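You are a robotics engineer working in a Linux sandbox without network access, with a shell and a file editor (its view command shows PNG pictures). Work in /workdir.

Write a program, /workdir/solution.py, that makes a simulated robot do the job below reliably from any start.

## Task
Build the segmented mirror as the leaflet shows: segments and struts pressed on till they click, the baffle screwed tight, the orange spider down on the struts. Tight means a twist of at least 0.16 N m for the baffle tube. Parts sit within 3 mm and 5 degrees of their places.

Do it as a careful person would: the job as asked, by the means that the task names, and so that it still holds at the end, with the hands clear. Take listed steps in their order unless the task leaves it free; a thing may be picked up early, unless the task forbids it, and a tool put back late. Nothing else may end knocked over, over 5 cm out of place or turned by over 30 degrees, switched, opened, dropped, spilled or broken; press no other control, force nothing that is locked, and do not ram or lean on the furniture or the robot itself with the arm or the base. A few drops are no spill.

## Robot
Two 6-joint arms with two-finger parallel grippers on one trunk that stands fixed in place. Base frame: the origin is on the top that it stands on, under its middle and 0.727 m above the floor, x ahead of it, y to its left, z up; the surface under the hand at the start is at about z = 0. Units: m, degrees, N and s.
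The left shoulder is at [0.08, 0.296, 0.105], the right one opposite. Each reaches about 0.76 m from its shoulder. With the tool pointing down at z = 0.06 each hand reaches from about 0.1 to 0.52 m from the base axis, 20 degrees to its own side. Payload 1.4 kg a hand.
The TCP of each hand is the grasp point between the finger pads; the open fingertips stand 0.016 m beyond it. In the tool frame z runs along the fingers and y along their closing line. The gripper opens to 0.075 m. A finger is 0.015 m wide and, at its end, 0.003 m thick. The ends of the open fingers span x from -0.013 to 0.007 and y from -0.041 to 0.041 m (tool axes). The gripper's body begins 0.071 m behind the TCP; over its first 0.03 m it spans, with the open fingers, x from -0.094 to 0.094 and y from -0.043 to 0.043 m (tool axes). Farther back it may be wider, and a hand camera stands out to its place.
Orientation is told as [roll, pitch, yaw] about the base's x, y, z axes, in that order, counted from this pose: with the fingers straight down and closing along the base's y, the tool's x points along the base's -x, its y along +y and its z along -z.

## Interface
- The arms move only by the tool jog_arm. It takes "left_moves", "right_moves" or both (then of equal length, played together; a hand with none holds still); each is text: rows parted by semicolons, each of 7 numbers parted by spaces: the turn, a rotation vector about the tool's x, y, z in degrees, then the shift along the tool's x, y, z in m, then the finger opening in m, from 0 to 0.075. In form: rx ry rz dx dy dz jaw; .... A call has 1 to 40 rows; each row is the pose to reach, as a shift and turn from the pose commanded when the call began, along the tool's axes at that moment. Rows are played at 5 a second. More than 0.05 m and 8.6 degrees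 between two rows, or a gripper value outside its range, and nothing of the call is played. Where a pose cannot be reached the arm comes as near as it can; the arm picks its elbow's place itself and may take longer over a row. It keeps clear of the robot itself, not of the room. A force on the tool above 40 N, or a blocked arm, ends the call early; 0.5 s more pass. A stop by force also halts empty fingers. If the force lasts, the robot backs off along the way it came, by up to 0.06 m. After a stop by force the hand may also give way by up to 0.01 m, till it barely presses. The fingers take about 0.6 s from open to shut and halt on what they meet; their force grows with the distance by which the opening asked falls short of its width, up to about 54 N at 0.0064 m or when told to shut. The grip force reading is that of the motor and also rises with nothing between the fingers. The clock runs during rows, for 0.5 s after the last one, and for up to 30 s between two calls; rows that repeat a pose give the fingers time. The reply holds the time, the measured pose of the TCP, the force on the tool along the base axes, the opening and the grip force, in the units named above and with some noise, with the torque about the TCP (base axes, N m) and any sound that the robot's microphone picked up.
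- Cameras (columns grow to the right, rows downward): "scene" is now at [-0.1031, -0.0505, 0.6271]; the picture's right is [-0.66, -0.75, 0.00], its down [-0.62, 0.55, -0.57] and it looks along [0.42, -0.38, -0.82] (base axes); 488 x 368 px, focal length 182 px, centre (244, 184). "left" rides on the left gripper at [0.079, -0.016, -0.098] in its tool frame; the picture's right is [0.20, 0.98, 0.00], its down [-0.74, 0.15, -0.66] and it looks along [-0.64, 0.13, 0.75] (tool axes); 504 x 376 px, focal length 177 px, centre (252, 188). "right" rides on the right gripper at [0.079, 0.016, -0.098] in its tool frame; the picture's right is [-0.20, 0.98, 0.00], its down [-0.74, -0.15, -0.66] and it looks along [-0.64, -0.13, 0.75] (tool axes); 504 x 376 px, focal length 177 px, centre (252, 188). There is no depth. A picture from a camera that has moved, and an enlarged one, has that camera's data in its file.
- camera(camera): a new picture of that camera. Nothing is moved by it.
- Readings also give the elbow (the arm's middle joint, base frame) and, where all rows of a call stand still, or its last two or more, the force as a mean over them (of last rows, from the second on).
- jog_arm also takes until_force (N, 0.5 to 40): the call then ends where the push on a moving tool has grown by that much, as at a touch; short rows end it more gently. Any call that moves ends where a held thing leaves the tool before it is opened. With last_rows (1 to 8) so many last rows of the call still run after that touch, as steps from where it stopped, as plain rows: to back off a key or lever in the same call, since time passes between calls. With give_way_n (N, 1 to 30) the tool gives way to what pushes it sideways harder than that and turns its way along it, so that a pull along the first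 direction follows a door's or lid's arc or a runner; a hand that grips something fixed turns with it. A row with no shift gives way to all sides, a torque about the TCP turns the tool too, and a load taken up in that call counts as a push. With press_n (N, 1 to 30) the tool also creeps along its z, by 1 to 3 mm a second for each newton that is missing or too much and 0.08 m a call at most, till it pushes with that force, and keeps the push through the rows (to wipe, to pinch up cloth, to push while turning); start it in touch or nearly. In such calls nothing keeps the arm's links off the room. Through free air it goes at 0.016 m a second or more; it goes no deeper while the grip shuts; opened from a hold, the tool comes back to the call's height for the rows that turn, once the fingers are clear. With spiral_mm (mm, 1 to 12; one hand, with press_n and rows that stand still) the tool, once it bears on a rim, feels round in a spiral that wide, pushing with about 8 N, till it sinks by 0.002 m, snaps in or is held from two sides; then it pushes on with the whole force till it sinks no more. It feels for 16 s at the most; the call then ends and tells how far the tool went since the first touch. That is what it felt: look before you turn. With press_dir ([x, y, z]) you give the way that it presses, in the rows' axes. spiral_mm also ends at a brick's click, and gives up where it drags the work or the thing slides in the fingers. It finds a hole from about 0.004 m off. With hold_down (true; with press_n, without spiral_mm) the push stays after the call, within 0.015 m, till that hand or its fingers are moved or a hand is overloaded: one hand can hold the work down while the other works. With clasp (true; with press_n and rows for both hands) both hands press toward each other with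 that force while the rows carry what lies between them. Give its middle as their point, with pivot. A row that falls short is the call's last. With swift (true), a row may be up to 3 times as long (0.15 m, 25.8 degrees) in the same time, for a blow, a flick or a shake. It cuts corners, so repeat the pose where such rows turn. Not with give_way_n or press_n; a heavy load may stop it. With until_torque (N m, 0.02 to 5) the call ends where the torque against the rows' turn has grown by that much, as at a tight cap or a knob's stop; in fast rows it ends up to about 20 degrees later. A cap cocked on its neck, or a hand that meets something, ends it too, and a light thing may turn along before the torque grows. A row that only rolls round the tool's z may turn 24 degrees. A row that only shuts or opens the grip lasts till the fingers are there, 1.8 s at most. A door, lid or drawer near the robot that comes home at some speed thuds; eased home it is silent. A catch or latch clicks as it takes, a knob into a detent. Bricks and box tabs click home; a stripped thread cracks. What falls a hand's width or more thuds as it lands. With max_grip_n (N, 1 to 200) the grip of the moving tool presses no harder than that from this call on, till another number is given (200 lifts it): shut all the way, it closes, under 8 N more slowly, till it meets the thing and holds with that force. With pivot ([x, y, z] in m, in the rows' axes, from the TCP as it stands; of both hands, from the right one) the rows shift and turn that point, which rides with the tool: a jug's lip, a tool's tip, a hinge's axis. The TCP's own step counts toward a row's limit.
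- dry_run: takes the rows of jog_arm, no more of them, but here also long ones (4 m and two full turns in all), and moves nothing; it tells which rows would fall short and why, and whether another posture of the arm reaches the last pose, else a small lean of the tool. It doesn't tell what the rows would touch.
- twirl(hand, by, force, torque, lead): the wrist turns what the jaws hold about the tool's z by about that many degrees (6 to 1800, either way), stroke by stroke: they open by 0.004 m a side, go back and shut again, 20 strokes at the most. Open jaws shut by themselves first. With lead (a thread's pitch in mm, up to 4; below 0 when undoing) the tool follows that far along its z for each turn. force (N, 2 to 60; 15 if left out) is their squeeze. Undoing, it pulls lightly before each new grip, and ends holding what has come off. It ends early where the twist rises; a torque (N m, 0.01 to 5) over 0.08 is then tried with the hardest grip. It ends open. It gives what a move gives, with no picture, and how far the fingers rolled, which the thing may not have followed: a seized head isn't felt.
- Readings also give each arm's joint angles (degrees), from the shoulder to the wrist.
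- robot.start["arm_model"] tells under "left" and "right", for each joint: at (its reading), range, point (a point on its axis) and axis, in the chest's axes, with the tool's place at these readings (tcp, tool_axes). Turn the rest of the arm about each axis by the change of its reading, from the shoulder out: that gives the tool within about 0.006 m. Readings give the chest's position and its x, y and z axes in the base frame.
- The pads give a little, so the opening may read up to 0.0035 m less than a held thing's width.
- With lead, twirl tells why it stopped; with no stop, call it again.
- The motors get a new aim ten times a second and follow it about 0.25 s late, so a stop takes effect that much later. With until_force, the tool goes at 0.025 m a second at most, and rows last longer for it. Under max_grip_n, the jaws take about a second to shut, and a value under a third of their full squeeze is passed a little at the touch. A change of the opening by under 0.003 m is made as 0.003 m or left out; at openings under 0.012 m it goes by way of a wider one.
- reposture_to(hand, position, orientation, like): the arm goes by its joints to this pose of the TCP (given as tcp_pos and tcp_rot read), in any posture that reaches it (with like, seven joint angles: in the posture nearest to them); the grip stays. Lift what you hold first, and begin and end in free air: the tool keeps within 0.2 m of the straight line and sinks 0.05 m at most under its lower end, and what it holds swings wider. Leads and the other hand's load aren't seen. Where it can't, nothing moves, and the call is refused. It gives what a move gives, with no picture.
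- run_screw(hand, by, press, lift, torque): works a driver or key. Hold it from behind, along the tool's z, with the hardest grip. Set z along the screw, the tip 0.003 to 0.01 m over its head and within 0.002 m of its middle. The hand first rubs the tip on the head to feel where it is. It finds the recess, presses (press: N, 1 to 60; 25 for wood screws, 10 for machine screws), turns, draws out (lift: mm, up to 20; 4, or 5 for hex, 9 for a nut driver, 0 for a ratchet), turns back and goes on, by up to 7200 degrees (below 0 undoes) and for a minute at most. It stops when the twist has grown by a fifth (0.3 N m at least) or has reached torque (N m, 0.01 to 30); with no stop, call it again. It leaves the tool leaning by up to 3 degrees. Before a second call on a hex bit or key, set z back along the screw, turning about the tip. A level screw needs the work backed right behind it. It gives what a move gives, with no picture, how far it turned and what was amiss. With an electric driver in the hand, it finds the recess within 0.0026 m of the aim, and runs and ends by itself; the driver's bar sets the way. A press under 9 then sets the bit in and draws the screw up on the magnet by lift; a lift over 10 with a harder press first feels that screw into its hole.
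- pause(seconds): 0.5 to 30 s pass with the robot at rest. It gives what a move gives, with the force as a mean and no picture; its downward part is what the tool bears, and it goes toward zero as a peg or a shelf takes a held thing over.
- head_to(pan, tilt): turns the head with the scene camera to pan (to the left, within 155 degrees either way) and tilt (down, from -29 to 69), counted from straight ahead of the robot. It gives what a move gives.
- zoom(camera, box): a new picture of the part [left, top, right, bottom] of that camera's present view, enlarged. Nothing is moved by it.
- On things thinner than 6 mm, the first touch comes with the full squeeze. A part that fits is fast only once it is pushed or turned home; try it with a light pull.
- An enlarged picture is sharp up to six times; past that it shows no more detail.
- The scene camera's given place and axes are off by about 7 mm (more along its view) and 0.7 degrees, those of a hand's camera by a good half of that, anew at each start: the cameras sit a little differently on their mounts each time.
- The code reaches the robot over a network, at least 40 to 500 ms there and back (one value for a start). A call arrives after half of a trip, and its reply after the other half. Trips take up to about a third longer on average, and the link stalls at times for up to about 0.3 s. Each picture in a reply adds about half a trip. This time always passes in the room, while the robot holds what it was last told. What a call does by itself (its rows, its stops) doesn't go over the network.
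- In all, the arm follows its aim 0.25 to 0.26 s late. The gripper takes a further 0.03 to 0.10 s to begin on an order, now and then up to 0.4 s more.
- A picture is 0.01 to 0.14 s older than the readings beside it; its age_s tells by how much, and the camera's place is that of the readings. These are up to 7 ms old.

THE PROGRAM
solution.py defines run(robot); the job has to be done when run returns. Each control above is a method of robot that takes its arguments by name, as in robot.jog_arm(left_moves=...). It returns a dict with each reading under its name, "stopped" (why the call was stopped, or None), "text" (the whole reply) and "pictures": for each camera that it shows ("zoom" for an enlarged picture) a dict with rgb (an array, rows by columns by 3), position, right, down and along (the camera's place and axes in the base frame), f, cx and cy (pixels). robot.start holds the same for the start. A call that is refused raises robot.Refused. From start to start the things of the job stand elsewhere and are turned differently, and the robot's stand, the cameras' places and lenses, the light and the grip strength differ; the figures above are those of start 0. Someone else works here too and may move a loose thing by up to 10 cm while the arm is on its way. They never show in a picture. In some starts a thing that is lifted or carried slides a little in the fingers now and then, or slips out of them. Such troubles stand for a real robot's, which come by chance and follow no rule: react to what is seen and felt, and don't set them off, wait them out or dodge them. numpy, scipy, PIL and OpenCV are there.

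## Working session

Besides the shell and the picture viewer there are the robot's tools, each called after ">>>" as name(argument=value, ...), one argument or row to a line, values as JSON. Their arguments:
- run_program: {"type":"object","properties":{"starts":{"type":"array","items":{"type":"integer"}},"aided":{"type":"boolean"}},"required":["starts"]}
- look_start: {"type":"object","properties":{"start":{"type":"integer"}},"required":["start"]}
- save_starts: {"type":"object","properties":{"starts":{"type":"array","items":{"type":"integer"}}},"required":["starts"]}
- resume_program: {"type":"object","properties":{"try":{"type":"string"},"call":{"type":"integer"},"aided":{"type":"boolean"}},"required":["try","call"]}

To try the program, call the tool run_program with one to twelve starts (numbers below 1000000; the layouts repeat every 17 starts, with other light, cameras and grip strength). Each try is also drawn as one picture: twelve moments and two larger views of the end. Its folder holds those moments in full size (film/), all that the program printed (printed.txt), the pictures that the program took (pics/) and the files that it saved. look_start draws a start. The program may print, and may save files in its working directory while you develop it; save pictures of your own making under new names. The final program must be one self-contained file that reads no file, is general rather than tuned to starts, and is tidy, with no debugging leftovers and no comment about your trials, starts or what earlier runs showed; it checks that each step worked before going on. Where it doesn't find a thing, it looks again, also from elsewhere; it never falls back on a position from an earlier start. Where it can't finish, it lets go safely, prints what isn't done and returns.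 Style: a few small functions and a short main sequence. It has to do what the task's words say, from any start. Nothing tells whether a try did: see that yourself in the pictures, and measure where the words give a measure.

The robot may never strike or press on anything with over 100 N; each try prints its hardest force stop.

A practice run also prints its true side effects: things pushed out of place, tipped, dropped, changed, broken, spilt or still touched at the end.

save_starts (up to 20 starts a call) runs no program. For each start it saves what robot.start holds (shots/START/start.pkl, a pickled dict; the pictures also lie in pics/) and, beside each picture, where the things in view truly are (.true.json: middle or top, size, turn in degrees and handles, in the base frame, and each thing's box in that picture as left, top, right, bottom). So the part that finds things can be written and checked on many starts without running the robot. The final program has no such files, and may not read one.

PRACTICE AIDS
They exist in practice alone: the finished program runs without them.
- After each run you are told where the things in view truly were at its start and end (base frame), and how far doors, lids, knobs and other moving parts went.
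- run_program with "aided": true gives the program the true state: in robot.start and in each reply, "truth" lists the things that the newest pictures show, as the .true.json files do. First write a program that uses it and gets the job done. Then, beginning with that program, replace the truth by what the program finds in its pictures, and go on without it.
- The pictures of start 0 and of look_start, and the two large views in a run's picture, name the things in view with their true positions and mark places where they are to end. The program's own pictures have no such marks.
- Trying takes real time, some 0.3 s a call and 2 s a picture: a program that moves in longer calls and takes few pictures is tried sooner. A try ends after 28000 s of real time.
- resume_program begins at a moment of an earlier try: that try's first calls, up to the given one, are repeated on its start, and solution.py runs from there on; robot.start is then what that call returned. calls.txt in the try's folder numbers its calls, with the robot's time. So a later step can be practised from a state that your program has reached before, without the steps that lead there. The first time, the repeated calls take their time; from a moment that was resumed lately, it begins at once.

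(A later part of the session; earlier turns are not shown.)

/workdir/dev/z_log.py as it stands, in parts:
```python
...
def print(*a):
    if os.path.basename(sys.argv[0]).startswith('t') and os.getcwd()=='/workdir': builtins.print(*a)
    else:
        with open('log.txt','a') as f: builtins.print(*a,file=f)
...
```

>>> run_program(
  starts=[1,5,13,4,10],
  aided=true,
)

```text
start 1: the program ran to its end; ended at 120 s after 53 calls; force stops 0; side effects: none; picture: runs/012_start1/film.png
truly, at the start (base frame, m): secondary mirror spider middle [0.429, -0.556, 0.014], turned 114.0 degrees; mirror segment middle [0.282, -0.052, 0.008], turned -124.0 degrees; mirror segment middle [0.219, 0.014, 0.008], turned -151.0 degrees; mirror segment middle [0.2, -0.321, 0.008], turned 29.0 degrees; mirror segment middle [0.149, -0.048, 0.008], turned 2.0 degrees; mirror segment middle [-0.042, -0.1, 0.008], turned -137.0 degrees; mirror segment middle [0.139, -0.179, 0.008], turned -74.0 degrees; baffle tube middle [0.279, -0.395, 0.028], turned 179.0 degrees; carbon strut middle [0.442, -0.329, 0.069], turned -45.0 degrees; carbon strut middle [0.477, -0.364, 0.069], turned -45.0 degrees; carbon strut middle [0.513, -0.4, 0.069], turned -45.0 degrees; leaflet middle [0.542, -0.062, 0.133], turned -53.0 degrees
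truly, at the end (base frame, m): secondary mirror spider middle [0.429, -0.556, 0.014], turned 114.0 degrees; mirror segment middle [0.282, -0.052, 0.008], turned -124.0 degrees; mirror segment middle [0.219, 0.014, 0.008], turned -151.0 degrees; mirror segment middle [0.2, -0.321, 0.008], turned 29.0 degrees; mirror segment middle [0.149, -0.048, 0.008], turned 2.0 degrees; mirror segment middle [-0.042, -0.1, 0.008], turned -137.0 degrees; mirror segment middle [0.139, -0.179, 0.008], turned -74.0 degrees; baffle tube middle [0.279, -0.395, 0.028], turned 179.0 degrees; carbon strut middle [0.442, -0.329, 0.069], turned -45.0 degrees; carbon strut middle [0.477, -0.364, 0.069], turned -45.0 degrees; carbon strut middle [0.513, -0.4, 0.069], turned -45.0 degrees

start 5: the program ran to its end; ended at 71 s after 38 calls; force stops 0; side effects: sm leaflet is still touched; picture: runs/012_start5/film.png
truly, at the start (base frame, m): secondary mirror spider middle [0.596, 0.358, 0.014], turned 98.0 degrees; mirror segment middle [0.103, 0.162, 0.008], turned -139.0 degrees; mirror segment middle [0.425, 0.162, 0.008], turned -42.0 degrees; mirror segment middle [0.298, -0.048, 0.008], turned 104.0 degrees; mirror segment middle [0.23, 0.198, 0.008], turned 28.0 degrees; mirror segment middle [0.34, 0.103, 0.008], turned -43.0 degrees; mirror segment middle [0.258, 0.045, 0.008], turned 154.0 degrees; baffle tube middle [0.392, 0.516, 0.028], turned -89.0 degrees; carbon strut middle [0.47, 0.442, 0.069], turned 45.0 degrees; carbon strut middle [0.506, 0.477, 0.069], turned 45.0 degrees; carbon strut middle [0.541, 0.513, 0.069], turned 45.0 degrees; leaflet middle [0.224, 0.578, 0.133], turned 48.0 degrees
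truly, at the end (base frame, m): secondary mirror spider middle [0.596, 0.358, 0.014], turned 98.0 degrees; mirror segment middle [0.103, 0.162, 0.008], turned -139.0 degrees; mirror segment middle [0.425, 0.162, 0.008], turned -42.0 degrees; mirror segment middle [0.298, -0.048, 0.008], turned 104.0 degrees; mirror segment middle [0.23, 0.198, 0.008], turned 28.0 degrees; mirror segment middle [0.34, 0.103, 0.008], turned -43.0 degrees; mirror segment middle [0.258, 0.045, 0.008], turned 154.0 degrees; baffle tube middle [0.392, 0.516, 0.028], turned -89.0 degrees; carbon strut middle [0.47, 0.442, 0.069], turned 45.0 degrees; carbon strut middle [0.506, 0.477, 0.069], turned 45.0 degrees; carbon strut middle [0.541, 0.513, 0.069], turned 45.0 degrees; leaflet middle [0.222, 0.578, 0.133], turned 47.0 degrees

start 13: the program ran to its end; ended at 126 s after 72 calls; force stops 0; side effects: none; picture: runs/012_start13/film.png
truly, at the start (base frame, m): secondary mirror spider middle [0.125, 0.107, 0.014], turned -146.0 degrees; mirror segment middle [0.664, -0.446, 0.008], turned 132.0 degrees; mirror segment middle [0.404, -0.147, 0.008], turned 112.0 degrees; mirror segment middle [0.445, -0.331, 0.008], turned -172.0 degrees; mirror segment middle [0.505, -0.454, 0.008], turned 151.0 degrees; mirror segment middle [0.572, -0.285, 0.008], turned 106.0 degrees; mirror segment middle [0.34, -0.446, 0.008], turned 128.0 degrees; baffle tube middle [0.244, -0.133, 0.028], turned 146.0 degrees; carbon strut middle [0.194, -0.166, 0.069], turned 135.0 degrees; carbon strut middle [0.159, -0.131, 0.069], turned 135.0 degrees; carbon strut middle [0.124, -0.095, 0.069], turned 135.0 degrees; leaflet middle [0.229, -0.562, 0.133], turned 134.0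 degrees
truly, at the end (base frame, m): secondary mirror spider middle [0.125, 0.107, 0.014], turned -146.0 degrees; mirror segment middle [0.664, -0.446, 0.008], turned 132.0 degrees; mirror segment middle [0.404, -0.147, 0.008], turned 112.0 degrees; mirror segment middle [0.445, -0.331, 0.008], turned -172.0 degrees; mirror segment middle [0.505, -0.454, 0.008], turned 151.0 degrees; mirror segment middle [0.572, -0.285, 0.008], turned 106.0 degrees; mirror segment middle [0.34, -0.446, 0.008], turned 128.0 degrees; baffle tube middle [0.244, -0.133, 0.028], turned 146.0 degrees; carbon strut middle [0.194, -0.166, 0.069], turned 135.0 degrees; carbon strut middle [0.159, -0.131, 0.069], turned 135.0 degrees; carbon strut middle [0.124, -0.095, 0.069], turned 135.0 degrees; leaflet middle [0.134, -0.627, 0.133], turned 135.0 degrees; computer board middle [-0.051, 0.164, 0.02], turned 130.0 degrees; battery board middle [-0.131, 0.244, 0.022], turned 139.0 degrees

start 4: the program ran to its end; ended at 83 s after 46 calls; force stops 0; side effects: none; picture: runs/012_start4/film.png
truly, at the start (base frame, m): secondary mirror spider middle [0.469, -0.613, 0.014], turned -38.0 degrees; mirror segment middle [0.317, -0.38, 0.008], turned -120.0 degrees; mirror segment middle [0.363, -0.484, 0.008], turned 139.0 degrees; mirror segment middle [0.249, -0.102, 0.008], turned -60.0 degrees; mirror segment middle [0.285, -0.187, 0.008], turned 173.0 degrees; mirror segment middle [0.254, 0.029, 0.008], turned -49.0 degrees; mirror segment middle [0.148, -0.04, 0.008], turned -127.0 degrees; baffle tube middle [0.168, -0.178, 0.028], turned -80.0 degrees; carbon strut middle [0.513, -0.4, 0.069], turned -45.0 degrees; carbon strut middle [0.548,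 -0.435, 0.069], turned -45.0 degrees; carbon strut middle [0.583, -0.47, 0.069], turned -45.0 degrees; leaflet middle [0.54, -0.069, 0.133], turned -50.0 degrees
truly, at the end (base frame, m): mirror segment middle [0.317, -0.38, 0.008], turned -120.0 degrees; mirror segment middle [0.363, -0.484, 0.008], turned 139.0 degrees; mirror segment middle [0.249, -0.102, 0.008], turned -60.0 degrees; mirror segment middle [0.285, -0.187, 0.008], turned 173.0 degrees; mirror segment middle [0.254, 0.029, 0.008], turned -49.0 degrees; mirror segment middle [0.148, -0.04, 0.008], turned -127.0 degrees; baffle tube middle [0.168, -0.178, 0.028], turned -80.0 degrees; carbon strut middle [0.513, -0.4, 0.069], turned -45.0 degrees; leaflet middle [0.54, -0.069, 0.133], turned -50.0 degrees

start 10: the program ran to its end; ended at 108 s after 56 calls; force stops 0; side effects: none; picture: runs/012_start10/film.png
truly, at the start (base frame, m): secondary mirror spider middle [0.449, -0.553, 0.014], turned 127.0 degrees; mirror segment middle [0.252, -0.096, 0.008], turned -103.0 degrees; mirror segment middle [0.23, -0.285, 0.008], turned 178.0 degrees; mirror segment middle [0.278, -0.372, 0.008], turned -39.0 degrees; mirror segment middle [0.151, -0.194, 0.008], turned -141.0 degrees; mirror segment middle [-0.002, -0.198, 0.008], turned 76.0 degrees; mirror segment middle [0.179, -0.002, 0.008], turned -91.0 degrees; baffle tube middle [0.239, -0.447, 0.028], turned 36.0 degrees; carbon strut middle [0.477, -0.364, 0.069], turned -45.0 degrees; carbon strut middle [0.513, -0.4, 0.069], turned -45.0 degrees; carbon strut middle [0.548, -0.435, 0.069], turned -45.0 degrees; leaflet middle [0.57, -0.152, 0.133], turned -50.0 degrees
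truly, at the end (base frame, m): secondary mirror spider middle [0.449, -0.553, 0.014], turned 127.0 degrees; mirror segment middle [0.252, -0.096, 0.008], turned -103.0 degrees; mirror segment middle [0.23, -0.285, 0.008], turned 178.0 degrees; mirror segment middle [0.278, -0.372, 0.008], turned -39.0 degrees; mirror segment middle [0.151, -0.194, 0.008], turned -141.0 degrees; mirror segment middle [-0.002, -0.198, 0.008], turned 76.0 degrees; mirror segment middle [0.179, -0.002, 0.008], turned -91.0 degrees; baffle tube middle [0.239, -0.447, 0.028], turned 36.0 degrees; carbon strut middle [0.477, -0.364, 0.069], turned -45.0 degrees; carbon strut middle [0.513, -0.4, 0.069], turned -45.0 degrees; carbon strut middle [0.548, -0.435, 0.069], turned -45.0 degrees; leaflet middle [0.57, -0.152, 0.133], turned -50.0 degrees
```

```bash
cd /workdir; for s in 1 5 13 4 10; do echo == $s; cat runs/012_start$s/log.txt | cut -c1-200; done
```

```text
== 1
errors [ 0.   -0.09 -0.09 -2.7   0.16 -0.35  0.    0.    0.01  0.21  0.   -0.  ] [ 0.7  0.4 -0.  -2.6  6.1 -1. ]
  known mirror segment [ -29.  -104.6  -10. ] [-0.01 -0.04 43.69] [(4, 'mirror segment')]
  known mirror segment [ 149.3 -180.     3.5] [-0.   -0.03 46.58] [(1, 'mirror segment')]
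  known mirror segment [228.5  13.    4.2] [ 0.01 -0.04 29.29] [(2, 'mirror segment')]
  known mirror segment [ 211.6 -321.6    2.4] [-0.02 -0.01 29.3 ] [(2, 'mirror segment')]
  known mirror segment [291.8 -52.8   2.4] [ 0.01  0.02 -3.76] [(1, 'mirror segment')]
  known baffle tube [ 292.1 -396.3    0.2] [ 0.01 -0.02 -0.16] [(2, 'baffle tube')]
  known strut [ 524.9 -399.     6.5] [  0.15  -0.14 135.45] [(3, 'carbon strut')]
  known strut [ 489.3 -363.9    6.7] [  0.15  -0.14 135.45] [(3, 'carbon strut')]
  known strut [ 453.6 -328.8    6.8] [  0.15  -0.14 135.45] [(2, 'carbon strut')]
  known mirror segment [162.5 -47.4   3.2] [-0.01 -0.03  2.21] [(4, 'mirror segment')]
  known spider [ 460.1 -548.2   -0.8] [ 0.13  0.07 85.25] [(23, 'secondary mirror spider')]
== 5
errors [-0.    0.02 -0.39 -3.41 -0.35 -1.66  0.   -0.01 -0.03  0.22 -0.   -0.  ] [-0.   0.1 -0.   5.1 11.8  0.3]
  known mirror segment [316.3 -48.3   1.8] [-0.01 -0.02 44.38] [(6, 'mirror segment')]
  known mirror segment [357.3 102.5   2.6] [ 0.   -0.03 17.42] [(6, 'mirror segment')]
  known mirror segment [439.4 161.3   4.5] [ 0.01 -0.04 18.61] [(8, 'mirror segment')]
  known mirror segment [120.1 159.5   1.3] [ 0.   -0.   41.04] [(6, 'mirror segment')]
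  known mirror segment [275.9  44.6   1.6] [ 0.02 -0.05 34.43] [(6, 'mirror segment')]
  known mirror segment [246.6 195.9   1.9] [-0.   -0.04 28.4 ] [(6, 'mirror segment')]
  known spider [636.4 364.2   1.9] [-0.24 -0.09 68.81] [(20, 'secondary mirror spider')]
  known baffle tube [408.2 517.9  -1.4] [ 0.   -0.03  0.02] [(4, 'baffle tube')]
  known strut [482.2 440.6  10.7] [-0.06 -0.06 45.32] [(8, 'carbon strut')]
  known strut [517.4 476.1  10.8] [-0.06 -0.06 45.32] [(9, 'carbon strut')]
  known strut [552.6 511.7  10.8] [-0.06 -0.06 45.32] [(9, 'carbon strut')]
  leaflet true [0.222, 0.578, 0.133] 47.0 found [217.3 585.7   0.8] [-0.01 -0.   45.84]
== 13
errors [-0.   -0.3  -0.11 -2.67 -1.66 -3.65  0.   -0.01  0.04  0.07  0.01 -0.  ] [ 0.  -0.1 -0.1  0.5  0.5 -0.9]
  known mirror segment [ 455.9 -327.8    3.3] [-0.04 -0.04  8.61] [(5, 'mirror segment')]
  known mirror segment [ 412.7 -144.6    2.1] [-0.01 -0.08 -7.59] [(5, 'mirror segment')]
  known mirror segment [ 582.  -281.1    5. ] [-0.11 -0.03 46.  ] [(4, 'mirror segment')]
  known baffle tube [ 258.  -133.6   -9.3] [-0.1  -0.09 -0.88] [(9, 'baffle tube')]
  known spider [120.5 125.7  -5.4] [-0.21  0.03 64.24] [(24, 'secondary mirror spider')]
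  known mirror segment [ 516.8 -450.4   -0.5] [ 0.03  0.06 31.51] [(5, 'mirror segment')]
  known mirror segment [ 676.5 -441.3   -1.3] [ 0.01  0.05 12.46] [(5, 'mirror segment')]
  known mirror segment [ 351.5 -443.3    0.5] [-0.04 -0.02  8.74] [(5, 'mirror segment')]
  leaflet true [0.134, -0.627, 0.133] 135.0 found [ 235.8 -569.3    2.6] [  0.     0.01 134.14]
== 4
errors [-0.   -0.16 -0.15 -4.06  1.4   0.82 -0.    0.   -0.01  0.16  0.01  0.  ] [ 0.5 -0.4 -0.1 -0.3 -0.3  1. ]
  known mirror segment [166.4 -41.6   4.3] [-0.03  0.01 -7.68] [(5, 'mirror segment')]
  known mirror segment [272.   27.2   3.6] [-0.    0.01 10.68] [(6, 'mirror segment')]
  known mirror segment [ 335.2 -382.7    0.6] [ 0.01  0.01 -0.33] [(6, 'mirror segment')]
  known baffle tube [ 186.1 -180.1    3.3] [-0.13  0.17  1.26] [(6, 'baffle tube')]
  known strut [ 599.1 -472.9    7. ] [  0.11  -0.07 134.91] [(100, 'carbon strut')]
  known strut [ 563.8 -437.4    7.1] [  0.11  -0.07 134.91] [(50, 'carbon strut')]
  known strut [ 528.5 -402.     7.1] [  0.11  -0.07 134.91] [(6, 'carbon strut')]
  known mirror segment [ 379.9 -486.4    1.3] [ 0.04  0.   18.63] [(6, 'mirror segment')]
  known spider [ 471.3 -635.5    1.5] [ 0.03  0.06 51.78] [(178, 'mirror segment')]
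  known mirror segment [ 269.1 -105.8   -1.7] [-0.05 -0.01 -0.32] [(7, 'mirror segment')]
  known mirror segment [ 304.3 -191.    -1.1] [-0.03 -0.09 -7.04] [(7, 'mirror segment')]
  leaflet true [0.54, -0.069, 0.133] -50.0 found [537.6 -68.1 -23.6] [ -0.01  -0.03 -54.16]
== 10
errors [ 0.    0.02  0.13 -0.46  2.14 -2.85 -0.   -0.01 -0.01  0.29  0.01  0.  ] [ 0.6  0.   0.3  2.9  3.5 -0.9]
  known mirror segment [182.5  -7.5   1. ] [ 0.05 -0.06 28.03] [(4, 'mirror segment')]
  known mirror segment [ 230.4 -290.2    0.6] [ 0.01 -0.01 -3.04] [(5, 'mirror segment')]
  known mirror segment [   0.1 -201.1    0.4] [ 0.02 -0.08 16.21] [(7, 'mirror segment')]
  known mirror segment [ 153.  -198.6    0.5] [-0.01 -0.02 38.59] [(5, 'mirror segment')]
  known mirror segment [ 252.3 -101.4    6.4] [ 0.   -0.04 16.38] [(4, 'mirror segment')]
  known spider [ 467.5 -548.     1.2] [ 0.07  0.15 96.71] [(20, 'secondary mirror spider')]
  known strut [ 546.6 -442.1    7.4] [ -0.5   -0.2  134.58] [(5, 'carbon strut')]
  known strut [ 511.5 -406.5    7.6] [ -0.5   -0.2  134.58] [(5, 'carbon strut')]
  known strut [ 476.4 -370.9    7.7] [ -0.5   -0.2  134.58] [(4, 'carbon strut')]
  known mirror segment [ 278.1 -376.9    0.5] [ 0.05 -0.02 20.41] [(5, 'mirror segment')]
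  known baffle tube [ 238.4 -455.4    0.8] [-0.21  0.24 -0.78] [(4, 'baffle tube')]
  leaflet true [0.57, -0.152, 0.133] -50.0 found [ 574.9 -148.2   16.4] [ -0.01   0.01 -50.08]
```

View /workdir/runs/012_start5/film.png

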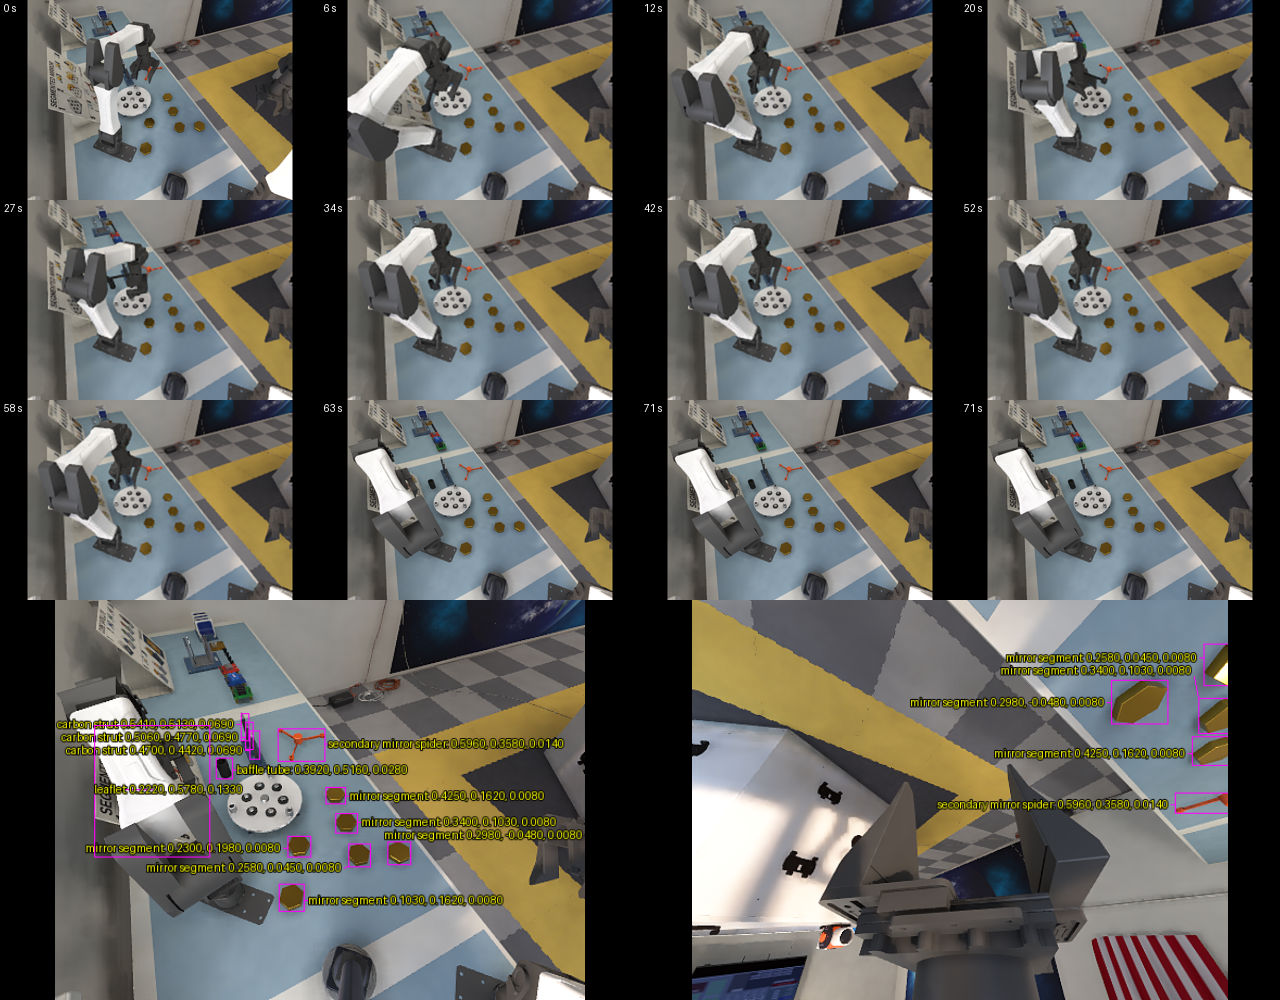

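View /workdir/runs/012_start13/film.png

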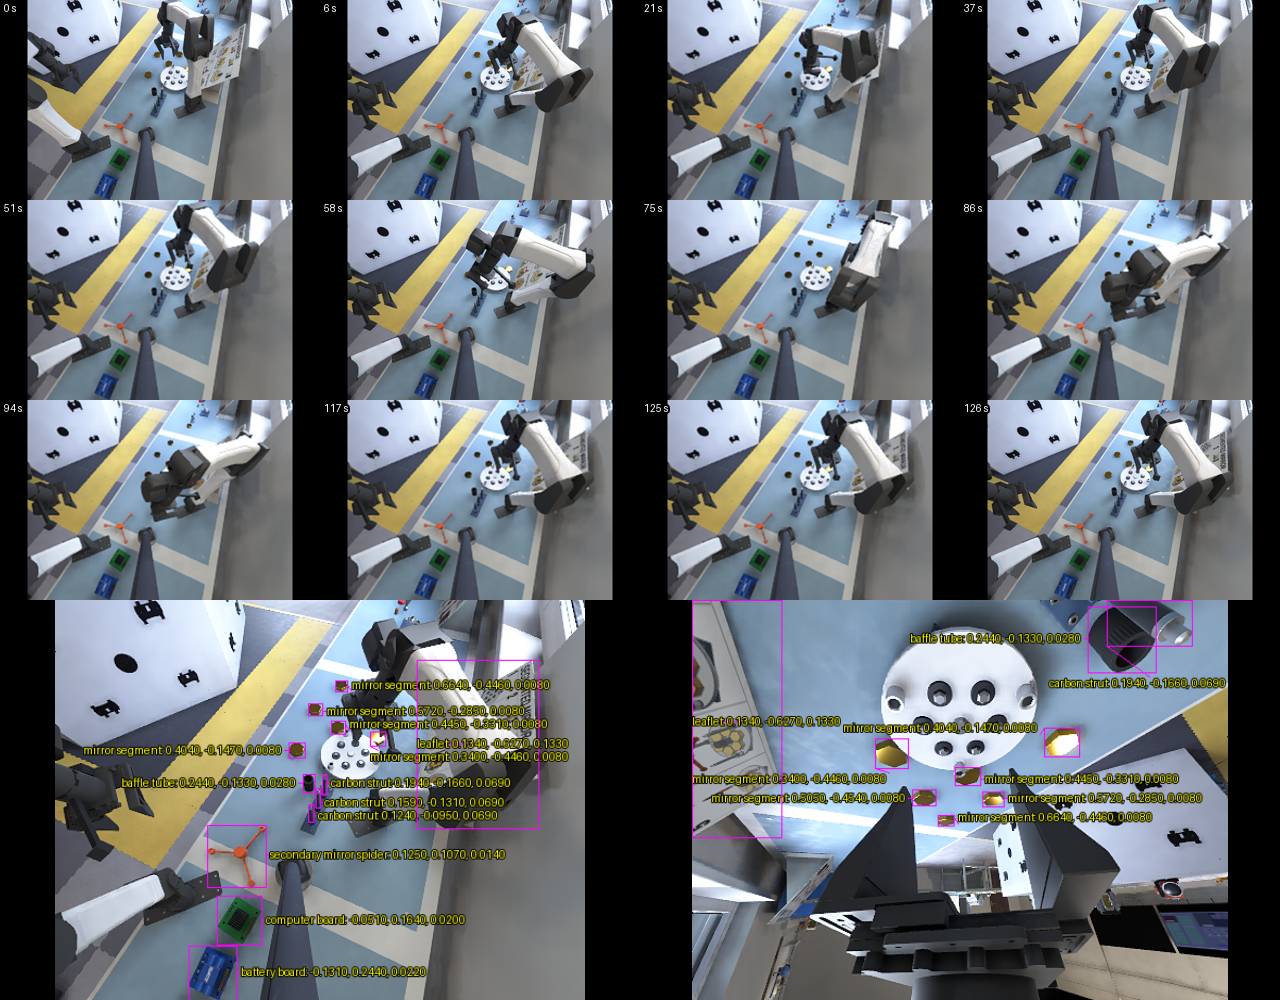

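```bash
cd /workdir; python3 - <<'E'
import pickle,numpy as np
S=pickle.load(open('shots/1/start.pkl','rb'))
print(S['arm_model']['right']['range']); print(S['arm_model']['left']['range'])
print(S.keys())
E
cat dev/dbg.py dev/emu.py dev/tr.py; ls runs/012_start13 runs/012_start13/pics | head -80; head -30 runs/012_start13/calls.txt | cut -c1-160
```

```text
[[-148.0, 173.0], [-88.0, 118.0], [0.0, 0.0], [2.0, 175.0], [-88.0, 88.0], [2.0, 178.0], [-118.0, 118.0]]
[[-148.0, 173.0], [-88.0, 118.0], [0.0, 0.0], [2.0, 175.0], [-88.0, 88.0], [2.0, 178.0], [-118.0, 118.0]]
dict_keys(['stopped', 'text', 'clock', 'left_tcp_pos', 'left_tcp_rot', 'left_contact_force', 'left_ft_torque', 'left_gripper_width', 'left_finger_force', 'left_joint angles', 'left_elbow', 'right_tcp_pos', 'right_tcp_rot', 'right_contact_force', 'right_ft_torque', 'right_gripper_width', 'right_finger_force', 'right_joint angles', 'right_elbow', 'chest position', 'chest axes', 'head pan, tilt', 'pictures', 'arm_model'])
import json, pickle, glob
from c_vision import *
def loadpic(fn,camera=None):
    p=json.load(open(fn.replace('.png','.json'))); p['rgb']=cv2.imread(fn)[...,::-1].copy(); return View(p,told_camera(p) if camera is None else camera)
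def draw(v,bodies,sc=2,crop=None,all=False):
    im=cv2.resize(v.rgb.astype('u1'),None,fx=sc,fy=sc,interpolation=cv2.INTER_CUBIC)
    for k,(T,S) in enumerate(bodies):
        P=np.vstack([silhouette(v,T,s,4)[0] for s in S]) if all else outline(v,T,S)[0]
        for u in v.pixels(apply(T,P)):
            if np.all(np.abs(u)<3000): cv2.circle(im,tuple(np.round(((u+.5)*sc-.5)*16).astype(int)),14,[(255,0,0),(0,255,0),(255,0,255),(0,255,255)][k%4],-1,cv2.LINE_AA,4)
    return im
def sheet(ims,fn='tmp/a.png',cols=2):
    h=max(i.shape[0] for i in ims); w=max(i.shape[1] for i in ims); rows=(len(ims)+cols-1)//cols
    W=np.zeros((h*rows,w*cols,3),'u1')
    for k,i in enumerate(ims): W[k//cols*h:k//cols*h+i.shape[0],k%cols*w:k%cols*w+i.shape[1]]=i
    cv2.imwrite(fn,W[...,::-1])
def fmt(T): return f"{np.round(T[:3,3]*1e3,1)} {np.round(Rotation.from_matrix(T[:3,:3]).as_euler('xyz',degrees=True),2)}"
from tr import *
def survey(i):
    D=pickle.load(open(f'/workdir/runs/{"010" if i<9 else "011"}_start{i}/survey.pkl','rb')); P=D['P']; W=P[0]; k=2.9
    h,w=W['rgb'].shape[:2]; M=np.zeros((int(h*k),int(w*k),3),'u1'); f=W['f']*k; cx,cy=W['cx']*k,W['cy']*k
    for p in P[1:]:
        s=f/p['f']; A=np.array([[s,0,cx-.5-s*(p['cx']-.5)],[0,s,cy-.5-s*(p['cy']-.5)]])
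        im=cv2.warpAffine(np.asarray(p['rgb'],'u1'),A,M.shape[1::-1],flags=cv2.INTER_CUBIC,borderMode=cv2.BORDER_REPLICATE); m=cv2.warpAffine(np.ones(p['rgb'].shape[:2],'u1'),A,M.shape[1::-1],flags=cv2.INTER_NEAREST)>0; M[m]=im[m]
    C=told_camera(W); whole=View(W,C); big=View(dict(rgb=M,f=f,cx=cx,cy=cy),C)
    T={(t['name'],tuple(t['centre'])):t for t in truths(i)+D['truth']}
    return (lambda pts=None: whole if pts is None else big),list(T.values()),D
from dbg import *
from b_parts import *
def truths(i):
    T={}
    for f in glob.glob(f'/workdir/shots/{i}/pics/*.true.json'):
        d=json.load(open(f)); d=d if isinstance(d,list) else d.get('things',d)
        for t in d: T[(t['name'],tuple(t['centre']))]=t
    return list(T.values())
runs/012_start13:
calls.txt
film
film.png
log.pkl
log.txt
pics
printed.txt
solution.py

runs/012_start13/pics:
000_left.json
000_left.png
000_right.json
000_right.png
000_scene.json
000_scene.png
004_scene.json
004_scene.png
005_zoom.json
005_zoom.png
008_right.json
008_right.png
010_zoom.json
010_zoom.png
011_right.json
011_right.png
014_right.json
014_right.png
017_right.json
017_right.png
019_right.json
019_right.png
022_right.json
022_right.png
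023_scene.json
023_scene.png
024_zoom.json
024_zoom.png
025_zoom.json
025_zoom.png
026_zoom.json
026_zoom.png
028_zoom.json
028_zoom.png
029_zoom.json
029_zoom.png
030_zoom.json
030_zoom.png
031_zoom.json
031_zoom.png
032_zoom.json
032_zoom.png
033_zoom.json
033_zoom.png
034_zoom.json
034_zoom.png
035_zoom.json
035_zoom.png
036_zoom.json
036_zoom.png
037_zoom.json
037_zoom.png
039_right.json
039_right.png
040_zoom.json
040_zoom.png
041_zoom.json
041_zoom.png
042_zoom.json
042_zoom.png
043_zoom.json
043_zoom.png
046_scene.json
046_scene.png
047_zoom.json
047_zoom.png
048_zoom.json
048_zoom.png
049_right.json
1 2.8 s jog_arm
2 5.5 s jog_arm
3 5.6 s camera
4 11.6 s zoom
5 13.9 s jog_arm
6 14.0 s camera
7 15.8 s jog_arm
8 15.8 s zoom
9 16.0 s camera
10 21.1 s jog_arm
11 21.2 s camera
12 27.8 s jog_arm
13 27.9 s camera
14 32.1 s jog_arm
15 32.2 s camera
16 34.2 s jog_arm
17 34.3 s camera
18 37.3 s camera
19 41.6 s zoom
20 42.0 s zoom
21 42.4 s zoom
22 43.2 s zoom
23 43.4 s zoom
24 43.6 s zoom
25 43.8 s zoom
26 44.0 s zoom
27 44.3 s zoom
28 44.5 s zoom
29 44.7 s zoom
30 45.1 s zoom
```

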